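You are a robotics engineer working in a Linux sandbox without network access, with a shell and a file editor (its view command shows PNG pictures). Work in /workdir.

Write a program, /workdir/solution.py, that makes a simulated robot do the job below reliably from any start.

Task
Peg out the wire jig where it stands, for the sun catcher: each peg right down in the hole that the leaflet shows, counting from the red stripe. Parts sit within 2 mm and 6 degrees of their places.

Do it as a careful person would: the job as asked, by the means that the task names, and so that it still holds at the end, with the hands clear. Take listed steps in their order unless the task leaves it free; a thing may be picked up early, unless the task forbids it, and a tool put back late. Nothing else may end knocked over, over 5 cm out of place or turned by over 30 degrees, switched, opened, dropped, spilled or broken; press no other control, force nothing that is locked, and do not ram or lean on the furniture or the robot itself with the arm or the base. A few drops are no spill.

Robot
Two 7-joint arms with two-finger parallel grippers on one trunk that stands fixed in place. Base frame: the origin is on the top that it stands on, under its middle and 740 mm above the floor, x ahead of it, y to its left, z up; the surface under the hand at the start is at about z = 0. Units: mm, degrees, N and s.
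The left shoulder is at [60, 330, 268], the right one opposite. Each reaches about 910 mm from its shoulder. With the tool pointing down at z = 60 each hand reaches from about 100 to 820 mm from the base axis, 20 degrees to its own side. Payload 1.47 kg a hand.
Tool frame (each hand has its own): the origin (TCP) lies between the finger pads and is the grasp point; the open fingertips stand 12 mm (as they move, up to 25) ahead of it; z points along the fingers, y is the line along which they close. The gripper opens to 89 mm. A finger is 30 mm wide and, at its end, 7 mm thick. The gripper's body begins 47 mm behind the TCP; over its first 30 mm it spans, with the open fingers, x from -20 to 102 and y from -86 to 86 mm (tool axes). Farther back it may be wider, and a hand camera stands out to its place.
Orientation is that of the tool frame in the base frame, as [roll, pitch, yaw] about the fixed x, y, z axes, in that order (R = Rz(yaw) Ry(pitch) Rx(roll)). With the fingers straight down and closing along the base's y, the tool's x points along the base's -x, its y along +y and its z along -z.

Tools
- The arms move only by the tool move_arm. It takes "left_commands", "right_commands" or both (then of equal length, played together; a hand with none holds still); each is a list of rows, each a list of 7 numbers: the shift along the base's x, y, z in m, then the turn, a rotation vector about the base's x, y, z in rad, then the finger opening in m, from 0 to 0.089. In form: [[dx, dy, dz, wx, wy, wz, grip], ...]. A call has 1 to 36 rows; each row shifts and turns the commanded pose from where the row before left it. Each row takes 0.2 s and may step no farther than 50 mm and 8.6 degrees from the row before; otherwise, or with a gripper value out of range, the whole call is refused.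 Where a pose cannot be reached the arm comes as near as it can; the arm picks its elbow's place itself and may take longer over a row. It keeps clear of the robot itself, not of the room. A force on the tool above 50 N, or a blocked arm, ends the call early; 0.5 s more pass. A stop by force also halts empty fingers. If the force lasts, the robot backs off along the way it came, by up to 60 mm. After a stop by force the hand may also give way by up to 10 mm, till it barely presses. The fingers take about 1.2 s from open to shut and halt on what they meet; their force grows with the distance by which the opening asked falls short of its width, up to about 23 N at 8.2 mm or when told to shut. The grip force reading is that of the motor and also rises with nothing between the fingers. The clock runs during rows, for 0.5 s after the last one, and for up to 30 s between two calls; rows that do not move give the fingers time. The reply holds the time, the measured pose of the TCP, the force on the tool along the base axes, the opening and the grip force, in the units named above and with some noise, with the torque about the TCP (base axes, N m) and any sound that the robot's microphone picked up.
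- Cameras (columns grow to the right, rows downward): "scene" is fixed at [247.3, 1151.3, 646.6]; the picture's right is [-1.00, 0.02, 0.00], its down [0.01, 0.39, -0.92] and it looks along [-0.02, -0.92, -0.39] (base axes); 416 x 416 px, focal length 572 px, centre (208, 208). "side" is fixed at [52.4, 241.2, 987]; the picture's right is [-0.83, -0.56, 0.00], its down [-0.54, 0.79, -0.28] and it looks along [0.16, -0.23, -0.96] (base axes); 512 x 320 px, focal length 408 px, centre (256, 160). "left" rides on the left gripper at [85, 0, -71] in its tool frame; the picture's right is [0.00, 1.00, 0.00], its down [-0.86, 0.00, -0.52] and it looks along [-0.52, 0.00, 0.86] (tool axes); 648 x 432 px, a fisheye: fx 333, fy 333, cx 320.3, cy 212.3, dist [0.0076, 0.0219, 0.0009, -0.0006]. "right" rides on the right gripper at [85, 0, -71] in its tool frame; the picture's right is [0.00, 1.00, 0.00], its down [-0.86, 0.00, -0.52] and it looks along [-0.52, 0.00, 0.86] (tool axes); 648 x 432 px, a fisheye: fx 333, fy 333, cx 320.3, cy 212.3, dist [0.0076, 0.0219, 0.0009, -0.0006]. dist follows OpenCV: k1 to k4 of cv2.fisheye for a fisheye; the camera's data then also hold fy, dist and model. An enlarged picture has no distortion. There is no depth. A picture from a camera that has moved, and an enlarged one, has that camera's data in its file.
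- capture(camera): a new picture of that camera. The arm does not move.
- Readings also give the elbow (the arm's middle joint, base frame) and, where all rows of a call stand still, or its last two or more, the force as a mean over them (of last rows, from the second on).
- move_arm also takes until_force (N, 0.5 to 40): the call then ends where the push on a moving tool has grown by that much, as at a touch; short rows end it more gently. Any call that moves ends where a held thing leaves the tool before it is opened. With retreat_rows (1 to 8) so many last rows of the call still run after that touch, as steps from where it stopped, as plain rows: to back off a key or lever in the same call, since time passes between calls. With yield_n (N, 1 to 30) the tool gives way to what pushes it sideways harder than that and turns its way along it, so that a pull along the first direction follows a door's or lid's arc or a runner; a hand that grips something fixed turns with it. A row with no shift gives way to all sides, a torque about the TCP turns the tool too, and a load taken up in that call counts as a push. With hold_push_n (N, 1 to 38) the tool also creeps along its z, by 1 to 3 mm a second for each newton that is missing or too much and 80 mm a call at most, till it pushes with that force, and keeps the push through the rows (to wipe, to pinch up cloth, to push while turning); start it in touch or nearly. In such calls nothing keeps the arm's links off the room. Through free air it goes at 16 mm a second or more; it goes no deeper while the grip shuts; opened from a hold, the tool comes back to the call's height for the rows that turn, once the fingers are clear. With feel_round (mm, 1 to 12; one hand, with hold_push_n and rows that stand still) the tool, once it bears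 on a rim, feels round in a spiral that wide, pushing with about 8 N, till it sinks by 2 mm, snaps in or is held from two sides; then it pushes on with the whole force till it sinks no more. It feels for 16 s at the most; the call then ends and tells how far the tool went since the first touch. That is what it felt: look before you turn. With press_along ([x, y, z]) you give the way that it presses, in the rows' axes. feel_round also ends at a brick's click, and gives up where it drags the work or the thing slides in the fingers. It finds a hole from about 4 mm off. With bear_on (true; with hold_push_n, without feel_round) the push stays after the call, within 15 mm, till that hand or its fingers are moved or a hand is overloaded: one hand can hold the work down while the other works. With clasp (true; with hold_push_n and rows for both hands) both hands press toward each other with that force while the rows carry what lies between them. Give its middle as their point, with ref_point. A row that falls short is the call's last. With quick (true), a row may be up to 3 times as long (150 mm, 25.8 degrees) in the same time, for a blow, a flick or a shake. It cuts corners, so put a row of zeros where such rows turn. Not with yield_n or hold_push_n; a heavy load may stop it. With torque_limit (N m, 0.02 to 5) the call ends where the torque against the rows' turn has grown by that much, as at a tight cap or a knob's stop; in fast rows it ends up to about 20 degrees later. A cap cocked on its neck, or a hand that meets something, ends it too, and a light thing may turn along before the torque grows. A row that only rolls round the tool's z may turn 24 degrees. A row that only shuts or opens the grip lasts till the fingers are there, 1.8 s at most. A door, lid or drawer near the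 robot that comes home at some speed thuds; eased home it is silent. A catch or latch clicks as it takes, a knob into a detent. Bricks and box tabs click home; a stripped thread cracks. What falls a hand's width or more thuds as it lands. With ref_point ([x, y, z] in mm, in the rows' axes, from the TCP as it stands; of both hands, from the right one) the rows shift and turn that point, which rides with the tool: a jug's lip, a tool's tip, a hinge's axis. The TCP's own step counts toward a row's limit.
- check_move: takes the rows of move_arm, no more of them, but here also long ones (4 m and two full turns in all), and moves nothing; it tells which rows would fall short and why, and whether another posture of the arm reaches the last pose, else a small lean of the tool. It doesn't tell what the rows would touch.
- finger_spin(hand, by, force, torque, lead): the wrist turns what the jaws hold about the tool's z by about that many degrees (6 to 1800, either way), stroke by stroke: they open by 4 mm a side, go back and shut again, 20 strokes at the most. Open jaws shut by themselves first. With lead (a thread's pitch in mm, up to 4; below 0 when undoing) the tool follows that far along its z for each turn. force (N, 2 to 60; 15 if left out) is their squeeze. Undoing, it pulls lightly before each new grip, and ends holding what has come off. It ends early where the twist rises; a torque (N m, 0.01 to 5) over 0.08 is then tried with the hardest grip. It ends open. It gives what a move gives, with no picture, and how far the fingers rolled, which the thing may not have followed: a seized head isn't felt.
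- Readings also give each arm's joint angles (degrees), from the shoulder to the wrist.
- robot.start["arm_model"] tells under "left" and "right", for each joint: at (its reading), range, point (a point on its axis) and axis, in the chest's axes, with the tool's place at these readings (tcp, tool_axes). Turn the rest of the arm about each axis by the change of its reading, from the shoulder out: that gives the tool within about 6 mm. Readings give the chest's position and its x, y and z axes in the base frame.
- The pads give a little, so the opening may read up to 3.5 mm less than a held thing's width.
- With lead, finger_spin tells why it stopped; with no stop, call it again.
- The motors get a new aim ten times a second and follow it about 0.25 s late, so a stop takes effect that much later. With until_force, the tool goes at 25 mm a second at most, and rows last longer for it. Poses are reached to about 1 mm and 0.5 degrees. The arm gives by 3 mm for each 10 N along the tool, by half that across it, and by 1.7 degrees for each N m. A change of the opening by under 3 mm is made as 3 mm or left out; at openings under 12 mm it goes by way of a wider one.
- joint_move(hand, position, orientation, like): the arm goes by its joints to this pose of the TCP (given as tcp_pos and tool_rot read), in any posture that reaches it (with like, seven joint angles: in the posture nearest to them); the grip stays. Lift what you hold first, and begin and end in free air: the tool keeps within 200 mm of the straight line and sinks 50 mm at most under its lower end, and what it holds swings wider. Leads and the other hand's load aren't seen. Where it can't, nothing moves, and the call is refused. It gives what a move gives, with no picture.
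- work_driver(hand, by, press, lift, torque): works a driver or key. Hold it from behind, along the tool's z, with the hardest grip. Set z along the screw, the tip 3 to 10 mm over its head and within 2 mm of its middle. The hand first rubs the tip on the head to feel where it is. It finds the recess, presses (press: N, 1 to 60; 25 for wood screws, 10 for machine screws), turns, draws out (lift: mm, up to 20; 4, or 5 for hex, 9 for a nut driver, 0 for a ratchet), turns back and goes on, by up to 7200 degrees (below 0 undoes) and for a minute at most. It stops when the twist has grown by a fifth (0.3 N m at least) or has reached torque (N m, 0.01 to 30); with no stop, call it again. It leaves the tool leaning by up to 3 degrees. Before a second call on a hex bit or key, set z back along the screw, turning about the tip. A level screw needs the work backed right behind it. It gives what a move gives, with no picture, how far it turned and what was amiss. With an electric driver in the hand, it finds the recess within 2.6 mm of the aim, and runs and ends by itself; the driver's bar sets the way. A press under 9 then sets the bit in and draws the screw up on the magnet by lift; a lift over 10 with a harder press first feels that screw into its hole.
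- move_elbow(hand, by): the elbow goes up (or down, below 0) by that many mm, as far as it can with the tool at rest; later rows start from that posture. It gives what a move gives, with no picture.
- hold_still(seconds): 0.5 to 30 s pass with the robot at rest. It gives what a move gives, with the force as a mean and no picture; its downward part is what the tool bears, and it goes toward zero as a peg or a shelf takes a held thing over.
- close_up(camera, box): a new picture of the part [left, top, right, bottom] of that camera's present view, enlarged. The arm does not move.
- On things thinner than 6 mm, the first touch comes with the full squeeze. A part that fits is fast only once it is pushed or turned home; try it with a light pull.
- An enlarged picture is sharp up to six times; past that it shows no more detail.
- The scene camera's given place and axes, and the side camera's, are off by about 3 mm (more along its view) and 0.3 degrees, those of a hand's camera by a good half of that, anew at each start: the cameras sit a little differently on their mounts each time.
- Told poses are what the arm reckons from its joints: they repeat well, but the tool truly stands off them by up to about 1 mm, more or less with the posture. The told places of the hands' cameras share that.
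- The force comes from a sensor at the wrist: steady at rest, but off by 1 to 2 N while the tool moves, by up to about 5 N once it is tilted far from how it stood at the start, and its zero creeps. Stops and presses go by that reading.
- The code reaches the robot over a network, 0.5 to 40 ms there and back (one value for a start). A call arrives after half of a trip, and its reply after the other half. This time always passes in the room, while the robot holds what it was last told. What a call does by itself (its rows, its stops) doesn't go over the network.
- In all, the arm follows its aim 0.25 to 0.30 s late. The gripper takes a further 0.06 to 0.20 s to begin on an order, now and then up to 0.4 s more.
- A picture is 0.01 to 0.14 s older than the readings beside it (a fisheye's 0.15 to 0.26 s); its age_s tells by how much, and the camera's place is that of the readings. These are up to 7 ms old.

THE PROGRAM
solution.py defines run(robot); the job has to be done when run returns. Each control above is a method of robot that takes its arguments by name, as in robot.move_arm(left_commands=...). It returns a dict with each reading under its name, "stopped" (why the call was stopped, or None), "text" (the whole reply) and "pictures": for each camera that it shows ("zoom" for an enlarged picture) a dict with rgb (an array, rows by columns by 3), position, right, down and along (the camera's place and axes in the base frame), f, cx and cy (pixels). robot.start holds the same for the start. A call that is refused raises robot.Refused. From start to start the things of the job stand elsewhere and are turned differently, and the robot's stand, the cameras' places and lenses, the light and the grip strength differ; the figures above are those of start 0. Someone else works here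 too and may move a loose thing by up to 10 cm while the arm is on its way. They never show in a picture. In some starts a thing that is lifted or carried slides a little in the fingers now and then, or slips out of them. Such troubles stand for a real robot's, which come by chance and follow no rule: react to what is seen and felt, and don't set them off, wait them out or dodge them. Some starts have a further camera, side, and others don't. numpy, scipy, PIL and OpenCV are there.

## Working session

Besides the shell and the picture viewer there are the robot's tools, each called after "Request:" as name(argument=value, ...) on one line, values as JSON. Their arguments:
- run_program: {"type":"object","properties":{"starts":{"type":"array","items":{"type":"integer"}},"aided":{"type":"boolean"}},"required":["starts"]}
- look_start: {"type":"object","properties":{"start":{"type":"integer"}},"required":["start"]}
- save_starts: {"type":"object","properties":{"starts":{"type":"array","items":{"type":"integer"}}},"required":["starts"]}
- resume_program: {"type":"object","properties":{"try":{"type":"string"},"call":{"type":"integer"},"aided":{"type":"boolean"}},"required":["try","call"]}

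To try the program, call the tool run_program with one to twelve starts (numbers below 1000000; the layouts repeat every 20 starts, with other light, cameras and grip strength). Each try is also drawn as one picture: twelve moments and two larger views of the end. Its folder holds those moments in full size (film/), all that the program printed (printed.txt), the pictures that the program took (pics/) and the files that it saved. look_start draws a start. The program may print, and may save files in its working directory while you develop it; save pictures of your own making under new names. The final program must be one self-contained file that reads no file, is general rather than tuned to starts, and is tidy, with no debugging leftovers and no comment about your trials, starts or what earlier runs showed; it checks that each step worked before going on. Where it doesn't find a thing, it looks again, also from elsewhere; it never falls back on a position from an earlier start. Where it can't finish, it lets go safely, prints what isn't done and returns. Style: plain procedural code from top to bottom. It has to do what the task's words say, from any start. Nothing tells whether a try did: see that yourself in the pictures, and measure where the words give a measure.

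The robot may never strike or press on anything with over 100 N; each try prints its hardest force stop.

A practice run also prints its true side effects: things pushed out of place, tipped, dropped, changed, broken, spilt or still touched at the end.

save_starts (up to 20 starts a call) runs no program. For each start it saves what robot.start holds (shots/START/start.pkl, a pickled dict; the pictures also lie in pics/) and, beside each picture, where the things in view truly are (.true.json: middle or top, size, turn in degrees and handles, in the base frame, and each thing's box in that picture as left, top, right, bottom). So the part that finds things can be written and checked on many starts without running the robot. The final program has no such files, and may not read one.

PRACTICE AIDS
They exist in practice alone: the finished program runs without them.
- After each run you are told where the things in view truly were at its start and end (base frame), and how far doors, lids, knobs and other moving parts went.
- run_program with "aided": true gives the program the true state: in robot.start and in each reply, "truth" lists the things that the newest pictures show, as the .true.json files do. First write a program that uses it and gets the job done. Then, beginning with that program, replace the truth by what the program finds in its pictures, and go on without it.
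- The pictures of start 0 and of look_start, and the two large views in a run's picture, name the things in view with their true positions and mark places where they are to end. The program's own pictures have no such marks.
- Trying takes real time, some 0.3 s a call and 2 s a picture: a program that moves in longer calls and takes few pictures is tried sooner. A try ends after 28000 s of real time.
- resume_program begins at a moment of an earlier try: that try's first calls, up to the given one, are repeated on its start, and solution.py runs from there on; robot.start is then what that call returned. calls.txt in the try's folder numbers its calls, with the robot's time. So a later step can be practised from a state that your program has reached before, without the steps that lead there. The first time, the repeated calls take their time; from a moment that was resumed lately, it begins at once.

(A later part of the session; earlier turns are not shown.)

```bash
cd /workdir && cat src/80_handle* src/90_run* dev/x_log.py
```

```text
# ---------------------------------------------------------------- handling a peg

def free_length(peg):
    """How much of a held peg's head stands clear of the fingers for the other hand to take."""
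    if -160 < pitch_of(peg) < 65:
        return 0
    tip = fingertip(2 * RADIUS[peg['colour']])
    corners = np.array([[-15, 0, tip], [15, 0, tip], [-15, 0, tip - 30]])
    return np.min((corners - peg['centre']) @ peg['axis']) + HEAD / 2


def grasp_options(peg):
    """The ways to take a peg: cost, tool axes, and how far the head lies along x and behind the fingertips."""
    radius, axis = RADIUS[peg['colour']], peg['axis']
    if abs(axis[2]) > 0.9:
        sides = range(0, 360, 15) if abs(axis[2]) > 0.99 else (bearing(axis), bearing(axis) + 180)
        depths = ((0, 5), (4, 1), (12, -3)) if axis[2] < 0 else ((0, -2),)
        return [(cost + abs(along) - lean, down(side, lean), along, depth)
                for side in sides for lean in (0, -15) for cost, depth in depths for along in (0, 7, -7)]
    sides = {0: ((0, -17), (2, -15), (4, -13), (40, 0), (41, 7), (41, -7), (43, 12), (46, 16)),
             180: ((40, 0), (41, 7), (41, -7), (43, 13), (43, -13), (46, 17), (46, -17))}
    return [(cost + extra - lean, down(bearing(axis) + side, lean), along, depth)
            for side, places in sides.items() for cost, along in places for lean in (0, -15)
            for extra, depth in ((0, min(radius - 2, 7)), (3, 3))]


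def plan_grasps(peg):
    """The grasps that keep clear of all else, the best first: hand, TCP, axes and opening."""
    width = 2 * RADIUS[peg['colour']]
    low, tall = low_things(peg['centre'], peg), tall_things()
    grasps = []
    for (cost, axes, along, depth), play_each_side in itertools.product(grasp_options(peg), (7, 4)):
        opening = width + 2 * play_each_side
        position = peg['centre'] - axes @ [along, 0, fingertip(width) - depth]
        above_bench = position[2] + 25 * axes[2, 2] - 15 * abs(axes[2, 0])
        gap = clearance(position, axes, opening, low)
        if above_bench > 1.2 and gap > 2 and clearance(position, axes, opening, tall) > 8:
            cost += 25 / min(gap, 10) + (7 - play_each_side)
            grasps += [(cost + wrist_turn(hand, position, axes) / 60 + 6 * (hand != scene['hand']),
                        hand, position, axes, opening) for hand in SIDE]
    grasps.sort(key=lambda grasp: grasp[0])
    return (grasp[1:] for grasp in grasps if all(posture(grasp[1], position, grasp[3]) is not None
                                                 for position in (grasp[2], backed_off(grasp[2], grasp[3]))))


def backed_off(position, axes):
    """The place at carrying height from which the tool comes along its z to a position."""
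    return position + axes[:, 2] * (HOVER - position[2]) / axes[2, 2]


def feel_toward(robot, hand, position, force, step=4):
    """Moves a hand gently to a position or till it touches; returns how far short of it it stops."""
    way = unit(position - pose(hand)[0])
    play(robot, hand, rows_to(hand, position, step=step), until_force=force)
    return (position - pose(hand)[0]) @ way


def pick(robot, peg):
    """Takes up a peg that has been inspected."""
    for hand, position, axes, opening in itertools.islice(plan_grasps(peg), 20):
        try:
            take_turn(robot, hand)
            travel(robot, hand, backed_off(position, axes), axes)
        except NoWay:
            continue
        if in_reach(robot, hand, position):
            break
    else:
        raise Trouble(f'there is no room to take the {peg["colour"]} peg at {np.round(peg["centre"])}')
    set_grip(robot, hand, opening + 20)
    scene['loose'] = [other for other in scene['loose'] if other is not peg]
    seen = fit_head([look(robot, hand, peg['centre'], 35)], peg, SHIFTS[:2], (3, 2, 1, 1))
    if seen['fit'] < GOOD_FIT or np.linalg.norm(seen['centre'] - peg['centre']) > 3:
        raise Trouble(f'the {peg["colour"]} peg is no longer at {np.round(peg["centre"])}')
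    position = position + seen['centre'] - peg['centre']
    set_grip(robot, hand, opening)
    glide(robot, hand, position - 35 * axes[:, 2], axes)
    if feel_toward(robot, hand, position, 6) > 2.5:
        raise Trouble(f'the fingers met something beside the {peg["colour"]} peg')
    held[hand] = in_tool(hand, seen)
    set_grip(robot, hand, 0)
    if not is_holding(hand):
        raise Trouble(f'the fingers missed the {peg["colour"]} peg')
    glide(robot, hand, pose(hand)[0] + 16 * UP, step=4)
    glide(robot, hand, backed_off(pose(hand)[0], axes))
    check_hold(robot, hand)


def let_go(robot, hand):
    """Opens the fingers a little and draws them off the peg along the tool's z."""
    peg = held.pop(hand)
    set_grip(robot, hand, max(state[hand + '_gripper_width'], 2 * RADIUS[peg['colour']]) + 7)
    position, axes = pose(hand)
    glide(robot, hand, position - 24 * axes[:, 2], step=6)


def meeting_pose(hand):
    """The pose in which a hand holds its peg level at the meeting place, the head toward the other hand."""
    pitch, side = pitch_of(held[hand]) % 360, SIDE[hand]
    axes = down(90 * side, 90 - pitch) if pitch < 135 else down(-90 * side, 270 - pitch)
    return MEETING - axes @ held[hand]['centre'], axes


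def can_pass(hand):
    return free_length(held[hand]) > 8 and posture(hand, *meeting_pose(hand)) is not None


def hand_over(robot, giver):
    """Passes a peg to the other hand, which takes it by the top of its head."""
    taker, colour = OTHER[giver], held[giver]['colour']
    axes = frame(SIDE[giver] * Y, UP)
    travel(robot, giver, *meeting_pose(giver))
    unpark(robot, taker)
    set_grip(robot, taker, 2 * RADIUS[colour] + 16)
    travel(robot, taker, MEETING - 110 * axes[:, 2], axes)
    check_hold(robot, giver, (X, UP), taker)
    if not can_pass(giver):
        raise Trouble(f'too little of the {colour} peg stands out of the {giver} fingers')
    glide(robot, giver, *meeting_pose(giver))
    peg = in_base(giver, held[giver])
    depth = min(free_length(held[giver]) - 2, 16)
    position = peg['centre'] - (fingertip(2 * RADIUS[colour]) + HEAD / 2 - depth) * axes[:, 2]
    glide(robot, taker, position - 20 * axes[:, 2], axes)
    if feel_toward(robot, taker, position, 4, 3) > 2.5:
        raise Trouble(f'the {taker} fingers met something before the {colour} peg')
    held[taker] = in_tool(taker, peg)
    set_grip(robot, taker, 0)
    if not is_holding(taker):
        raise Trouble(f'the {taker} fingers missed the {colour} peg')
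    del held[giver]
    set_grip(robot, giver, 2 * RADIUS[colour] + 16)
    glide(robot, taker, pose(taker)[0] - 30 * axes[:, 2], step=6)
    glide(robot, taker, pose(taker)[0] - 60 * axes[:, 2])
    take_turn(robot, taker)


def put_down(robot, hand):
    """Lays a held peg on a free part of the bench, where there is room to take it anew."""
    peg, pitch = held[hand], pitch_of(held[hand])
    lean = np.clip(min((upright - pitch for upright in (-180, -90, 0, 90, 180)), key=abs), -15, 15)
    tall, poses = tall_things(), []
    for spot in jig_point(grid(np.arange(-190, 150, 30), np.arange(-320, 321, 40)).reshape(-1, 2)):
        others = [np.linalg.norm((other['centre'] - spot)[:2]) for other in scene['loose']]
        room = np.linalg.norm((tall - spot)[:, :2], axis=1).min()
        if ground(spot, 45) == 0 and could_be_loose(spot) and min(others, default=99) > 65 and room > 90:
            stretch = abs(np.linalg.norm((spot - shoulder(hand))[:2]) - 400)
            poses += [(stretch + np.linalg.norm(spot - over_jig(0)), at_height(spot, HOVER), down(side, lean))
                      for side in (bearing(wrist_at(hand, spot, roll)[:, 0]) for roll in (-60, 60))]
    poses = (option[1:] for option in sorted(poses, key=lambda option: option[0]))
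    poses = (p for p in poses if all(reachable(hand, at_height(p[0], z), p[1], 40) for z in (HOVER, 30)))
    travel_to_any(robot, hand, list(itertools.islice(poses, 12)))
    glide(robot, hand, at_height(pose(hand)[0], 70))
    feel_toward(robot, hand, at_height(pose(hand)[0], 20), 3, 2)
    glide(robot, hand, pose(hand)[0] + 0.7 * UP)
    scene['loose'].append(in_base(hand, peg))
    let_go(robot, hand)
    glide(robot, hand, at_height(pose(hand)[0], HOVER))


def seated_peg(colour, hole):
    """A peg as it is to stand in a hole (row and column from the middle one)."""
    return dict(colour=colour, centre=jig_point(PITCH * np.array(hole)) + HEAD / 2 * UP, axis=-UP, hole=hole)


def seating_pose(hand, hole, azimuth):
    """The pose in which a hand's peg stands in a hole, as far down as the fingers can take it."""
    peg = held[hand]
    axes = down(azimuth, -pitch_of(peg))
    position = seated_peg(peg['colour'], hole)['centre'] - axes @ peg['centre']
    lowest = position[2] + fingertip(2 * RADIUS[peg['colour']]) * axes[2, 2] - 15 * abs(axes[2, 0])
    return position + np.clip(scene['jig'][3] + 2 - lowest, 0, PIN / 3) * UP, axes


def points_down(peg):
    """Whether a peg is held so that it can be stood in a hole."""
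    return -20 < pitch_of(peg) < 30 and abs(peg['centre'][0]) < 14


def follow_jig(view):
    """Takes the jig's pose from a view, if enough of its holes show there."""
    jig = track_jig(view, scene['jig'])
    if jig is not None:
        scene['jig'] = jig
        scene['seated'] = [seated_peg(peg['colour'], peg['hole']) for peg in scene['seated']]
    return jig is not None


def bring_over(robot, hand, hole):
    """Carries the held peg over its hole, with the fingers turned to where they have room; returns their azimuth."""
    colour = held[hand]['colour']
    low, options = low_things(seated_peg(colour, hole)['centre']), []
    for azimuth in range(0, 360, 15):
        position, axes = seating_pose(hand, hole, azimuth)
        gap = clearance(position, axes, 2 * RADIUS[colour] + 8, low)
        if gap > 1.5 and all(reachable(hand, place, axes, 40) for place in (position, position + 50 * UP)):
            options.append((60 / min(gap, 10) + wrist_turn(hand, position, axes) / 60, azimuth, position, axes))
    options.sort(key=lambda option: option[0])
    return options[travel_to_any(robot, hand, [(option[2] + 50 * UP, option[3]) for option in options])][1]


def lower_into(robot, hand, hole, azimuth):
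    """Lowers the held peg's pin into a hole. It only pushes straight down, for the jig slides easily."""
    colour, nudge = held[hand]['colour'], np.zeros(3)
    for _ in range(7):
        if not points_down(held[hand]):
            raise Trouble(f'the {colour} peg has turned in the fingers')
        position, axes = seating_pose(hand, hole, azimuth)
        position += nudge
        glide(robot, hand, at_height(position, pose(hand)[0][2]), axes, 8)
        if feel_toward(robot, hand, position + (PIN + 5) * UP, 4) > 3:
            raise Trouble(f'something stands in the way of the {colour} peg')
        glide(robot, hand, position + (PIN + 4) * UP, axes, 4)
        calm = np.array(note(robot.hold_still(seconds=0.5))[hand + '_force'])
        short = feel_toward(robot, hand, position - 3 * UP, 6, 1.5) - 3
        if short > PIN / 6 and is_holding(hand):
            play(robot, hand, still_rows(hand, 8), hold_push_n=9)
        if pose(hand)[0][2] < position[2] + PIN / 2:
            return
        push = at_height(state[hand + '_force'] - calm, 0)
        pin_tip = in_base(hand, held[hand])['centre'][2] - HEAD / 2 - PIN
        glide(robot, hand, pose(hand)[0] + 6 * UP, step=3)
        if np.linalg.norm(push) > 2.5:      # on the countersink, which pushes toward the hole's middle
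            nudge += 0.7 * unit(push)
        else:                               # on the flat, which tells how far the pin stands out
            held[hand]['centre'] += (scene['jig'][3] - 0.5 - pin_tip) * UP @ axes
            check_hold(robot, hand, (X,))
            follow_jig(look(robot, hand))
    raise Trouble(f'the {colour} peg does not go into its hole')


def is_seated(seen, peg):
    """Whether a peg that has been seen stands as another is to."""
    return (seen['colour'] == peg['colour'] and seen['fit'] > GOOD_FIT and angle_between(seen['axis'], -UP) < 6
            and np.linalg.norm(seen['centre'] - peg['centre']) < 2)


def insert(robot, hand, hole):
    """Sets the held peg right down into a hole and lets go of it."""
    colour = held[hand]['colour']
    azimuth = bring_over(robot, hand, hole)
    if not (follow_jig(check_hold(robot, hand)) or follow_jig(look(robot, hand))):
        raise Trouble('the jig is not where it stood')
    lower_into(robot, hand, hole, azimuth)
    let_go(robot, hand)
    glide(robot, hand, at_height(pose(hand)[0], HOVER))
    peg = seated_peg(colour, hole)
    if not is_seated(fit_head([look(robot, hand, peg['centre'], 35)], peg, SHIFTS[:2], (2, 1.5, 1, 1)), peg):
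        raise Trouble(f'the {colour} peg is not seen in its hole')
    scene['seated'].append(peg)

# ---------------------------------------------------------------- the job

def get_ready(robot):
    """Finds the jig, the leaflet and the pegs, and measures both cameras; returns what the leaflet asks for."""
    for hand in SIDE:
        glide(robot, hand, at_height(pose(hand)[0], 310))
    take_turn(robot, 'right')
    locate_jig(robot, 'right')
    scene['board'] = scene['jig']
    persist(robot, survey)
    plan = persist(robot, read_leaflet)
    calibrate(robot, 'right')
    scene['board'] = scene['jig']
    take_turn(robot, 'left')
    calibrate(robot, 'left')
    return sorted(plan, key=lambda wanted: list(RADIUS).index(wanted[0]))


def persist(robot, step):
    """Does a step that only looks; where it fails, looks over the bench and does it again."""
    for _ in range(2):
        try:
            return step(robot)
        except Trouble as trouble:
            print(f'Looking again: {trouble}.')
            if step is not survey:
                survey(robot)
    return step(robot)


def next_peg(robot, colour, hole):
    """The loose peg to take for a hole: one that lies in its way, else the handiest of its colour."""
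    if not any(peg['colour'] == colour for peg in scene['loose']):
        survey(robot)
    target = seated_peg(colour, hole)['centre']
    for peg in scene['loose']:
        if np.linalg.norm((peg['centre'] - target)[:2]) < RADIUS[colour] + 20:
            return peg
    pegs = [peg for peg in scene['loose'] if peg['colour'] == colour]
    if not pegs:
        raise Trouble(f'no loose {colour} peg is in sight')
    return min(pegs, key=lambda peg: abs(np.linalg.norm((peg['centre'] - shoulder(scene['hand']))[:2]) - 430))


def fill_hole(robot, colour, hole):
    """Takes a peg, turns it pin down if need be, and sets it into a hole."""
    for _ in range(10):
        hand = scene['hand']
        if hand not in held:
            peg = inspect(robot, next_peg(robot, colour, hole))
            if is_seated(peg, seated_peg(colour, hole)):
                scene['loose'] = [other for other in scene['loose'] if other is not peg]
                scene['seated'].append(seated_peg(colour, hole))
                return
            pick(robot, peg)
        elif held[hand]['colour'] == colour and points_down(held[hand]):
            insert(robot, hand, hole)
            return
        elif held[hand]['colour'] == colour and can_pass(hand):
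            hand_over(robot, hand)
        else:
            put_down(robot, hand)
    raise Trouble(f'no {colour} peg could be taken pin down')


def free_hands(robot):
    """Draws both hands back from whatever they were at, and lays down what they hold."""
    for hand in SIDE:
        if not is_holding(hand) or all(map(is_holding, SIDE)) and hand != scene['hand']:
            if held.pop(hand, None):
                set_grip(robot, hand, state[hand + '_gripper_width'] + 10)
    for hand in sorted(SIDE, key=lambda hand: hand == scene['hand']):
        position, axes = pose(hand)
        if position[2] < HOVER - 5:
            glide(robot, hand, at_height(position, HOVER), step=8)
        elif np.linalg.norm(position - MEETING) < 60 and hand != scene['hand']:
            glide(robot, hand, position - 70 * axes[:, 2], step=8)
    take_turn(robot, next(iter(held), scene['hand']))
    if held:
        put_down(robot, scene['hand'])


def review(robot):
    """Looks at the jig from two sides and keeps as seated only the pegs that stand right down in their holes."""
    hand = scene['hand']
    set_grip(robot, hand, WIDE)
    for attempt in range(2):
        rolls = sorted((-130, -50, 30, 110), key=lambda roll: abs(roll - joints(hand)[6]))
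        sides = (bearing(wrist_at(hand, over_jig(170), roll)[:, 0]) for roll in rolls)
        views = (look_from(robot, hand, over_jig(170), side, over_jig(JIG_TOP), 85) for side in sides)
        views = list(itertools.islice((view for view in views if view is not None), 2))
        if len(views) == 2 and all(map(follow_jig, views)):
            break
        locate_jig(robot, hand)
    else:
        raise Trouble('the jig could not be checked')
    pegs = [seated_peg(colour, (row, column)) for colour, row, column in scene['plan']]
    scene['seated'] = [peg for peg in pegs if is_seated(fit_head(views, peg, SHIFTS, (2, 1.5, 1, 1)), peg)]


def open_holes():
    done = [(peg['colour'], *peg['hole']) for peg in scene['seated']]
    return [wanted for wanted in scene['plan'] if wanted not in done]


def peg_out(robot):
    """Fills the holes in the leaflet's order; after any trouble it takes stock and goes on."""
    failures = dict.fromkeys(scene['plan'], 0)
    for _ in range(60):
        to_do = [wanted for wanted in open_holes() if failures[wanted] < 6]
        try:
            if to_do:
                fill_hole(robot, to_do[0][0], to_do[0][1:])
                continue
            before = open_holes()
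            review(robot)
            if open_holes() == before:
                return
        except Trouble as trouble:
            print(f'Taking stock: {trouble}.')
            if to_do:
                failures[to_do[0]] += 1
            free_hands(robot)
            review(robot)
        survey(robot)


def run(robot):
    note(robot.start)
    held.clear()
    scene.clear()
    scene.update(loose=[], seated=[], surveys=0, hand='right')
    for hand in SIDE:
        grips[hand], mounts[hand] = WIDE, np.zeros(6)
        lenses[hand] = lens_of(hand, robot.start['pictures'][hand])
    try:
        scene['plan'] = get_ready(robot)
        peg_out(robot)
    except (Trouble, robot.Refused) as trouble:
        print(f'Stopping: {trouble}.')
    try:
        free_hands(robot)
        for hand in SIDE:
            park(robot, hand)
    except (Trouble, robot.Refused) as trouble:
        print(f'The hands could not be put away: {trouble}.')
    if 'plan' not in scene:
        print('Not done: no peg has been set.')
    elif open_holes():
        for colour, row, column in open_holes():
            print(f'Not done: the {colour} peg for row {row + 4} from the stripe, hole {4 - column} from the left.')
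    else:
        print('Done: every peg stands in its hole.')
import pickle, time as _time
np.set_printoptions(precision=1,suppress=True,linewidth=220)
_LOG=open('log.txt','w');_V=[];_depth=[0];_last={}
def _log(*a): print('%6.1f'%state.get('t',0),'  '*_depth[0],*a,file=_LOG,flush=True)
def _fmt(v):
    if isinstance(v,dict) and 'centre' in v: return '%s c%s a%s f%.2f'%(v['colour'],v['centre'],np.round(v['axis']*100).astype(int),v.get('fit',0))
    if isinstance(v,dict) or hasattr(v,'move_arm'): return ''
    if isinstance(v,np.ndarray) and v.ndim==2: return 'az%.0f/z%s'%(bearing(v[:,0]),np.round(v[:,2]*100).astype(int))
    if isinstance(v,(float,np.floating)): return '%.2f'%v
    return str(v)
def _wrap(name,after=None,enter=True):
    f=globals()[name]
    def g(*a,**k):
        if enter: _log(name,*[_fmt(v) for v in a])
        _depth[0]+=1
        try: r=f(*a,**k)
        except Trouble as e: _log('!!',name,e);raise
        finally: _depth[0]-=1
        if after: _log(' ->',name,after(r,*a))
        return r
    globals()[name]=g
def _true(colour,near,A=np.eye(3)):
    T=[t for t in state.get('truth',[]) if colour+' peg' in t['name']]
    if not T: return ''
    t=min(T,key=lambda t:np.linalg.norm(np.array(t['centre'])-near));return 'true d%s tilt %s'%((np.array(t['centre'])-near)@A,t['tilt'])
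def _mid(p): return p['centre']+6*p['axis']
_look=look
def look(robot,hand,target=None,half=None):
    v=_look(robot,hand,target,half)
    _V.append(dict(pic={k:(cv2.imencode('.jpg',x[:,:,::-1],[1,97,cv2.IMWRITE_JPEG_SAMPLING_FACTOR,0x111111])[1] if k=='rgb' else x) for k,x in v.items() if isinstance(k,str)},t=state['t'],half=half,target=target,pose=pose(hand),held=dict(held),mounts=dict(mounts),scene=dict(scene),truth=state.get('truth')))
    for t in state.get('truth') or []:
        if 'peg' not in t['name']:
            c=np.array(t['centre']);o=_last.setdefault(t['name'],c)
            if np.linalg.norm(c-o)>1.5: _log('MOVED',t['name'],o,c,t['yaw']);_last[t['name']]=c
    return v
_play=play
def play(robot,hand,rows,**o):
    r=_play(robot,hand,rows,**o)
    if (r and 'changed by as much' not in r) or 'hold_push_n' in o: _log('play',hand,o,pose(hand)[0],state[hand+'_force'],'w',state[hand+'_gripper_width'],'|',r)
    return r
_wrap('locate_jig',lambda r,*a:scene['jig'],False);_wrap('calibrate',lambda r,rb,h:(h,mounts[h],scene['jig']),False)
_wrap('survey',lambda r,*a:(scene['leaflet'],[p['colour'][0]+str(p['centre'].round()) for p in scene['loose']]),False)
_wrap('read_leaflet',lambda r,*a:len(r),False)
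_wrap('inspect',lambda r,*a:_fmt(r)+' '+_true(r['colour'],_mid(r)),False);_wrap('pick',lambda r,*a:(scene['hand'],_fmt(pose(scene['hand'])[1])),False)
_wrap('check_hold',lambda r,rb,h,*o:'#%d %s c%s pitch %.1f fit %.2f w %.1f free %.1f %s'%(len(_V)-1,h,held[h]['centre'],pitch_of(held[h]),held[h]['fit'],state[h+'_gripper_width'],free_length(held[h]),_true(held[h]['colour'],_mid(in_base(h,held[h])),pose(h)[1])),False)
_wrap('follow_jig',lambda r,*a:(r,scene['jig']),False)
for _n in ('hand_over','put_down','insert','fill_hole','free_hands'): _wrap(_n)
_wrap('review',lambda r,*a:len(scene['seated']),False);_wrap('travel',None,False)
_seat=seating_pose
_ft=feel_toward
def feel_toward(robot,hand,position,force,step=4):
    r=_ft(robot,hand,position,force,step);_log('   short by %.1f'%r,'F',state[hand+'_force'],bool(state['stopped']));return r
_run=run
def run(robot):
    t0=_time.process_time()
    try: _run(robot)
    finally: pickle.dump(_V,open('views.pkl','wb'));_log('cpu %.0f'%(_time.process_time()-t0))
```

Request:
run_program(starts=[4,0,3], aided=true)

```text
start 4: the program ran to its end; ended at 417 s after 346 calls; force stops 0; side effects: none; picture: runs/014_start4/film.png
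truly, at the start (base frame, mm): large blue peg middle [398.0, 130.0, 30.0], turned -90.0 degrees; large blue peg middle [308.0, -160.0, 30.0], turned -90.0 degrees; medium red peg middle [307.0, 99.0, 28.0], turned 147.0 degrees; medium red peg middle [426.0, -232.0, 28.0], turned -49.0 degrees; small gold peg middle [270.0, 101.0, 28.0], turned 81.0 degrees; small gold peg middle [362.0, 95.0, 28.0], turned -28.0 degrees; small gold peg middle [263.0, -160.0, 30.0], turned -90.0 degrees; small gold peg middle [353.0, -160.0, 30.0], turned -90.0 degrees; jig leaflet middle [594.0, -81.0, 133.0], turned -87.0 degrees; wire jig middle [330.0, -15.0, 19.0], turned -90.0 degrees; green project board middle [330.0, -15.0, 13.0], turned -90.0 degrees
truly, at the end (base frame, mm): large blue peg middle [311.0, -15.0, 32.0], turned -120.0 degrees; large blue peg middle [349.0, -15.0, 32.0], turned -135.0 degrees; medium red peg middle [330.0, -53.0, 32.0], turned -153.0 degrees; medium red peg middle [330.0, 23.0, 32.0], turned 40.0 degrees; small gold peg middle [292.0, 23.0, 32.0], turned -69.0 degrees; small gold peg middle [273.0, -15.0, 32.0], turned -42.0 degrees; small gold peg middle [292.0, -53.0, 32.0], turned -136.0 degrees; small gold peg middle [387.0, -15.0, 32.0], turned -135.0 degrees; beeswax cake middle [585.0, 510.0, 7.0], turned 90.0 degrees; brass wire reel middle [695.0, -395.0, 15.0], turned 90.0 degrees; steel bench block middle [580.0, -560.0, 10.0], turned 98.0 degrees; silver wire reel middle [680.0, -480.0, 15.0], turned 90.0 degrees; ribbon reel middle [680.0, 505.0, 11.0], turned 90.0 degrees; jig leaflet middle [594.0, -81.0, 133.0], turned -87.0 degrees; copper wire reel middle [690.0, -565.0, 15.0], turned 90.0 degrees
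Done: every peg stands in its hole.

start 0: the program ran to its end; ended at 579 s after 473 calls; force stops 0; side effects: none; picture: runs/014_start0/film.png
truly, at the start (base frame, mm): large blue peg middle [363.0, 158.0, 28.0], turned 61.0 degrees; large blue peg middle [258.0, -160.0, 30.0], turned -90.0 degrees; medium red peg middle [259.0, 88.0, 20.0], turned -179.0 degrees; medium red peg middle [388.0, -185.0, 12.0], turned -65.0 degrees; small gold peg middle [205.0, 181.0, 28.0], turned 132.0 degrees; small gold peg middle [298.0, 86.0, 28.0], turned -71.0 degrees; small gold peg middle [211.0, -115.0, 28.0], turned -167.0 degrees; small gold peg middle [327.0, -118.0, 28.0], turned 35.0 degrees; jig leaflet middle [537.0, 26.0, 133.0], turned -92.0 degrees; wire jig middle [280.0, -15.0, 19.0], turned -90.0 degrees; green project board middle [280.0, -15.0, 13.0], turned -90.0 degrees; orange thread cone middle [640.0, 363.0, 38.0], turned 90.0 degrees; beeswax cake middle [535.0, 510.0, 7.0], turned 90.0 degrees; blue thread cone middle [657.0, 305.0, 38.0], turned 90.0 degrees; green thread cone middle [655.0, 420.0, 38.0], turned 90.0 degrees; ribbon reel middle [630.0, 505.0, 11.0], turned 90.0 degrees
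truly, at the end (base frame, mm): large blue peg middle [261.0, -15.0, 32.0], turned 31.0 degrees; large blue peg middle [299.0, -15.0, 32.0], turned -134.0 degrees; medium red peg middle [280.0, -53.0, 32.0], turned 102.0 degrees; medium red peg middle [280.0, 23.0, 32.0], turned -111.0 degrees; small gold peg middle [337.0, -15.0, 32.0], turned 131.0 degrees; small gold peg middle [242.0, -53.0, 32.0], turned -132.0 degrees; small gold peg middle [223.0, -15.0, 32.0], turned 117.0 degrees; small gold peg middle [242.0, 23.0, 32.0], turned 5.0 degrees; beeswax cake middle [535.0, 510.0, 7.0], turned 90.0 degrees; brass wire reel middle [645.0, -395.0, 15.0], turned 90.0 degrees; silver wire reel middle [630.0, -480.0, 15.0], turned 90.0 degrees; steel bench block middle [530.0, -560.0, 10.0], turned 98.0 degrees; orange thread cone middle [640.0, 363.0, 38.0], turned 90.0 degrees; copper wire reel middle [640.0, -565.0, 15.0], turned 90.0 degrees; blue thread cone middle [657.0, 305.0, 38.0], turned 90.0 degrees; jig leaflet middle [537.0, 26.0, 133.0], turned -92.0 degrees
Taking stock: the right hand did not get to [115. 148.  73.] (it fell short).
Done: every peg stands in its hole.

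start 3: the program ran to its end; ended at 513 s after 411 calls; force stops 0; side effects: none; picture: runs/014_start3/film.png
truly, at the start (base frame, mm): large blue peg middle [497.0, 152.0, 17.0], turned 92.0 degrees; large blue peg middle [308.0, -210.0, 30.0], turned -90.0 degrees; medium red peg middle [307.0, 80.0, 30.0], turned -90.0 degrees; medium red peg middle [424.0, -235.0, 28.0], turned -19.0 degrees; small gold peg middle [256.0, 166.0, 17.0], turned 10.0 degrees; small gold peg middle [331.0, 49.0, 28.0], turned 41.0 degrees; small gold peg middle [263.0, -210.0, 30.0], turned -90.0 degrees; small gold peg middle [353.0, -210.0, 30.0], turned -90.0 degrees; jig leaflet middle [572.0, -135.0, 133.0], turned -86.0 degrees; wire jig middle [330.0, -65.0, 19.0], turned -90.0 degrees; green project board middle [330.0, -65.0, 13.0], turned -90.0 degrees
truly, at the end (base frame, mm): large blue peg middle [311.0, -64.0, 32.0], turned -137.0 degrees; large blue peg middle [349.0, -65.0, 32.0], turned -60.0 degrees; medium red peg middle [330.0, -102.0, 32.0], turned -104.0 degrees; medium red peg middle [330.0, -27.0, 32.0], turned -63.0 degrees; small gold peg middle [292.0, -102.0, 32.0], turned -80.0 degrees; small gold peg middle [273.0, -65.0, 32.0], turned 41.0 degrees; small gold peg middle [387.0, -65.0, 32.0], turned -75.0 degrees; small gold peg middle [292.0, -27.0, 32.0], turned -15.0 degrees; beeswax cake middle [585.0, 460.0, 7.0], turned 90.0 degrees; jig leaflet middle [572.0, -135.0, 133.0], turned -86.0 degrees; brass wire reel middle [695.0, -445.0, 15.0], turned 90.0 degrees; silver wire reel middle [680.0, -530.0, 15.0], turned 90.0 degrees; ribbon reel middle [680.0, 455.0, 11.0], turned 90.0 degrees; steel bench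 block middle [580.0, -610.0, 10.0], turned 98.0 degrees; copper wire reel middle [690.0, -615.0, 15.0], turned 90.0 degrees; wire jig middle [330.0, -65.0, 19.0], turned -90.0 degrees
Done: every peg stands in its hole.
```

```bash
cd /workdir && cat runs/014_start0/log.txt | cut -c1-220
```

```text
  11.3   -> locate_jig [279.3 -13.6   0.1  27. ]
  27.3   -> survey ({'foot': array([440.4,  42. ,   0. ]), 'yaw': np.float64(-3.0)}, ['b[ 259. -161.   39.]', 'b[361. 160.  34.]', 'r[ 396. -187.   11.]', 'r[258.  83.  20.]', 'g[204. 182.  33.]', 'g[ 328. -116.   35.]',
  37.8   -> read_leaflet 8
  48.4   -> calibrate ('right', array([-2.5, -0.1,  1.5,  0.1, -0.1, -0.1]), array([280. , -14.9,   0.1,  27. ]))
  73.2   -> calibrate ('left', array([-1.2, -2. ,  0.1,  0.1, -0.1,  0.2]), array([279.8, -15.4,   0.3,  27. ]))
  73.2  fill_hole  blue (-1, 0)
  81.2     -> inspect blue c[362.8 157.7  34.1] a[   0    0 -100] f0.94 true d[ 0.2  0.3 -0.1] tilt 1
  90.5         short by 0.3 F [0.1, 0.1, -0.3] False
  95.8       -> check_hold #16 left c[-0.3  0.  20.6] pitch -0.0 fit 0.98 w 23.9 free 0.0 true d[0.1 0.2 0.2] tilt 1
  95.8     -> pick ('left', 'az-0/z[   0    0 -100]')
  95.8    insert  left (-1, 0)
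  99.0       -> check_hold #17 left c[-0.   0.  20.4] pitch -0.1 fit 0.98 w 23.9 free 0.0 true d[-0.2 -0.8 -0.5] tilt 1
  99.0       -> follow_jig (True, array([279.8, -15.4,   0.3,  26.7]))
 102.3         short by -0.5 F [-0.3, 0.0, -0.4] False
 107.3         short by 3.1 F [-0.4, 0.3, -0.2] True
 112.4  fill_hole  blue (1, 0)
 120.2     -> inspect blue c[ 257.4 -160.1   36.2] a[   0    0 -100] f0.89 true d[ 0.6  0.1 -0.2] tilt 0
 129.2         short by -0.5 F [-0.1, 0.2, -0.2] False
 134.4       -> check_hold #22 left c[-0.1 -0.  19.8] pitch 0.0 fit 0.95 w 23.6 free 0.0 true d[-0.5 -0.5 -0. ] tilt 0
 134.4     -> pick ('left', 'az-120/z[   0    0 -100]')
 134.4    insert  left (1, 0)
 137.5       -> check_hold #23 left c[-0.4 -0.  20.3] pitch 0.1 fit 0.98 w 23.6 free 0.0 true d[ 0.1  0.1 -0.6] tilt 0
 137.5       -> follow_jig (True, array([279.9, -15.8,   0.4,  26.9]))
 140.7         short by -0.7 F [-0.5, -0.3, -0.5] False
 145.6         short by 2.5 F [-1.5, 1.9, 4.5] False
 151.6  fill_hole  red (0, -2)
 159.3     -> inspect red c[258.7  82.2  19.3] a[ -2 100   0] f0.97 true d[ 0.4 -0.2  0.7] tilt 90
 171.4         short by 1.0 F [-0.1, 0.2, -0.3] False
 176.7       -> check_hold #28 left c[-14.6   0.   18.4] pitch 90.1 fit 0.95 w 17.5 free 10.6 true d[ 0.3 -0.1 -0.6] tilt 90
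 176.7     -> pick ('left', 'az91/z[  -1    0 -100]')
 176.7    hand_over  left
 189.2       -> check_hold #30 left c[-14.4   0.   18. ] pitch 90.1 fit 0.96 w 17.5 free 10.4 true d[0.2 0.7 0.4] tilt 90
 193.6         short by 0.4 F [-0.5, -0.2, 0.9] False
 208.8    insert  right (0, -2)
 215.2       -> check_hold #31 right c[ 0.2 -0.  28.2] pitch -0.1 fit 0.95 w 17.5 free 0.0 true d[-0.1 -0.3  0.4] tilt 0
 215.2       -> follow_jig (True, array([279.7, -15. ,   0.1,  27.2]))
 218.5         short by -0.4 F [-0.1, 0.1, -0.1] False
 223.7         short by 3.5 F [-0.1, -0.2, 0.7] True
 228.2  fill_hole  red (0, 2)
 236.0     -> inspect red c[ 393.9 -187.7   10.2] a[-90  42  14] f0.93 true d[-0.5  0.2  1. ] tilt 102
 245.3         short by -0.4 F [-0.2, 0.2, -0.1] False
 251.3       -> check_hold #36 right c[16.4  0.  20.9] pitch 113.0 fit 0.89 w 17.5 free -19.5 true d[ 0.1  0.4 -0.8] tilt 102
 251.3     -> pick ('right', 'az155/z[ 23 -11 -97]')
 251.3    put_down  right
 263.9         short by 29.1 F [-0.2, 0.3, -0.3] False
 267.7      !! put_down the right hand did not get to [115. 148.  73.] (it fell short)
 267.7    !! fill_hole the right hand did not get to [115. 148.  73.] (it fell short)
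 267.7  free_hands 
 279.9     -> follow_jig (True, array([280.2, -15.4,   0.1,  27.2]))
 279.9     -> follow_jig (True, array([280. , -15. ,   0.1,  27. ]))
 279.9   -> review 3
 296.3   -> survey ({'foot': array([438.7,  32.7,   0. ]), 'yaw': np.float64(-3.0)}, ['r[121. 151.   7.]', 'g[298.  87.  36.]', 'g[205. 182.  31.]', 'g[ 327. -119.   37.]', 'g[ 210. -116.   31.]'])
 296.3  fill_hole  red (0, 2)
 304.6     -> inspect red c[121.9 150.7   8.6] a[-80  61   0] f1.00 true d[-0.1 -0.3  0.4] tilt 90
 315.8         short by 0.6 F [-0.2, 0.1, -0.1] False
 321.6       -> check_hold #46 right c[-17.    0.   18.3] pitch 90.1 fit 0.95 w 17.9 free 13.0 true d[ 0.6  0.6 -0.4] tilt 90
 321.6     -> pick ('right', 'az143/z[   0    0 -100]')
 321.6    hand_over  right
 337.5       -> check_hold #48 right c[-15.7  -0.   17.7] pitch 90.1 fit 0.95 w 17.9 free 11.7 true d[-0.8 -0.1  0.7] tilt 90
 341.7         short by 0.4 F [0.1, -0.1, -0.5] False
 357.2    insert  left (0, 2)
 363.8       -> check_hold #49 left c[ 0.2  0.  25.5] pitch 0.1 fit 0.95 w 17.9 free 0.0 true d[-1.1 -0.   0.7] tilt 0
 363.8       -> follow_jig (True, array([280.2, -15.4,   0.4,  27. ]))
 367.0         short by 0.2 F [-0.5, -0.1, -0.2] False
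 371.7         short by 3.7 F [-0.4, 0.0, 0.2] True
 376.6  fill_hole  gold (-3, 0)
 385.8     -> inspect gold c[ 210.8 -115.2   33.9] a[   0    0 -100] f1.00 true d[0.2 0.2 0.1] tilt 0
 396.5         short by -0.4 F [-0.3, -0.2, -0.2] False
 401.4       -> check_hold #54 left c[-0.4  0.  19.1] pitch -0.0 fit 0.86 w 11.8 free 0.0 true d[-0.6  0.1  0.6] tilt 1
 401.4     -> pick ('left', 'az-90/z[   0    0 -100]')
 401.4    insert  left (-3, 0)
 404.9       -> check_hold #55 left c[-0.5  0.  19.3] pitch -0.0 fit 0.95 w 11.8 free 0.0 true d[-0.9 -0.1  0.8] tilt 1
 404.9       -> follow_jig (True, array([279.9, -14.9,   0.4,  27.1]))
 408.1         short by 0.1 F [-0.3, 0.0, -0.5] False
 412.0         short by 13.1 F [-0.4, -0.1, -0.4] True
 414.1      play left {'hold_push_n': 9} [222.6 -15.9  57.7] [-3.0, 4.0, 10.3] w 11.8 | None
 419.9  fill_hole  gold (-2, -2)
 428.0     -> inspect gold c[298.1  85.7  33.9] a[   0    0 -100] f1.00 true d[-0.1  0.3  0.1] tilt 0
 437.7         short by -0.5 F [-0.5, -0.1, -0.2] False
 442.9       -> check_hold #60 left c[ 0.4  0.  19.3] pitch -0.1 fit 0.96 w 12.2 free 0.0 true d[-0.4 -0.  -0.3] tilt 1
 442.9     -> pick ('left', 'az-90/z[   0    0 -100]')
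 442.9    insert  left (-2, -2)
 445.8       -> check_hold #61 left c[ 0.8  0.  18.7] pitch -0.1 fit 0.96 w 12.2 free 0.0 true d[-1.7  0.4  0.2] tilt 1
 445.8       -> follow_jig (True, array([279.6, -15.3,   0.4,  27. ]))
 449.1         short by 0.5 F [-0.5, -0.1, -0.4] False
 454.2         short by 3.6 F [-0.7, 0.0, 0.3] True
 459.0  fill_hole  gold (-2, 2)
 467.1     -> inspect gold c[ 326.7 -118.5   34.5] a[   0    0 -100] f1.00 true d[ 0.3  0.5 -0.5] tilt 0
 476.9         short by 0.2 F [-0.3, -0.3, -0.4] False
 481.7       -> check_hold #66 left c[-0.5  0.  20. ] pitch -0.0 fit 0.89 w 11.8 free 0.0 true d[-0.8  0.8  0.5] tilt 0
 481.7     -> pick ('left', 'az180/z[   0    0 -100]')
 481.7    insert  left (-2, 2)
 484.5       -> check_hold #67 left c[-0.2 -0.  19.4] pitch 0.0 fit 0.89 w 11.8 free 0.0 true d[-1.5  0.1  1.4] tilt 0
 484.5       -> follow_jig (True, array([280.1, -15.4,   0.4,  27.2]))
 487.7         short by 0.2 F [-0.2, -0.2, -0.3] False
 491.0         short by 14.7 F [-0.9, -0.2, -0.1] True
 493.1      play left {'hold_push_n': 9} [242.4  21.7  68.7] [-1.4, 1.8, 8.3] w 11.8 | None
 496.2       -> check_hold #68 left c[-0.2 -0.  18.9] pitch 0.0 fit 0.91 w 11.8 free 0.0 true d[-0.2 -0.1  0.8] tilt 3
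 497.3       -> follow_jig (True, array([279.9, -15.4,   0.3,  27. ]))
 498.8         short by -0.6 F [-0.3, -0.2, -0.4] False
 502.3         short by 14.4 F [-0.3, 0.0, 0.1] True
 504.4      play left {'hold_push_n': 9} [241.6  22.2  57.9] [-1.8, 3.1, 9.0] w 11.8 | None
 510.2  fill_hole  gold (3, 0)
 519.2     -> inspect gold c[205.1 180.9  33.6] a[   0    0 -100] f0.99 true d[-0.1  0.1  0.4] tilt 0
 540.7         short by 0.3 F [-0.2, 0.0, -0.3] False
 546.0       -> check_hold #74 right c[-0.1  0.  20.3] pitch 0.0 fit 0.96 w 12.2 free 0.0 true d[ 0.4  0.4 -0.4] tilt 1
 546.0     -> pick ('right', 'az-180/z[   0    0 -100]')
 546.0    insert  right (3, 0)
 550.0       -> check_hold #75 right c[-0.4  0.  20.8] pitch -0.1 fit 0.91 w 12.2 free 0.0 true d[ 1.3  0.2 -1.1] tilt 1
 550.0       -> follow_jig (False, array([279.9, -15.4,   0.3,  27. ]))
 551.1       -> follow_jig (True, array([280. , -15.5,   0.2,  27.2]))
 555.1         short by -0.4 F [-0.2, -0.2, -0.1] False
 560.2         short by 1.9 F [1.8, -1.1, 3.5] False
 573.7     -> follow_jig (True, array([280.3, -15.4,   0.2,  27.4]))
 573.7     -> follow_jig (True, array([280.3, -15.3,   0.2,  27.4]))
 573.7   -> review 8
 573.7  free_hands 
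 579.3  cpu 14
```

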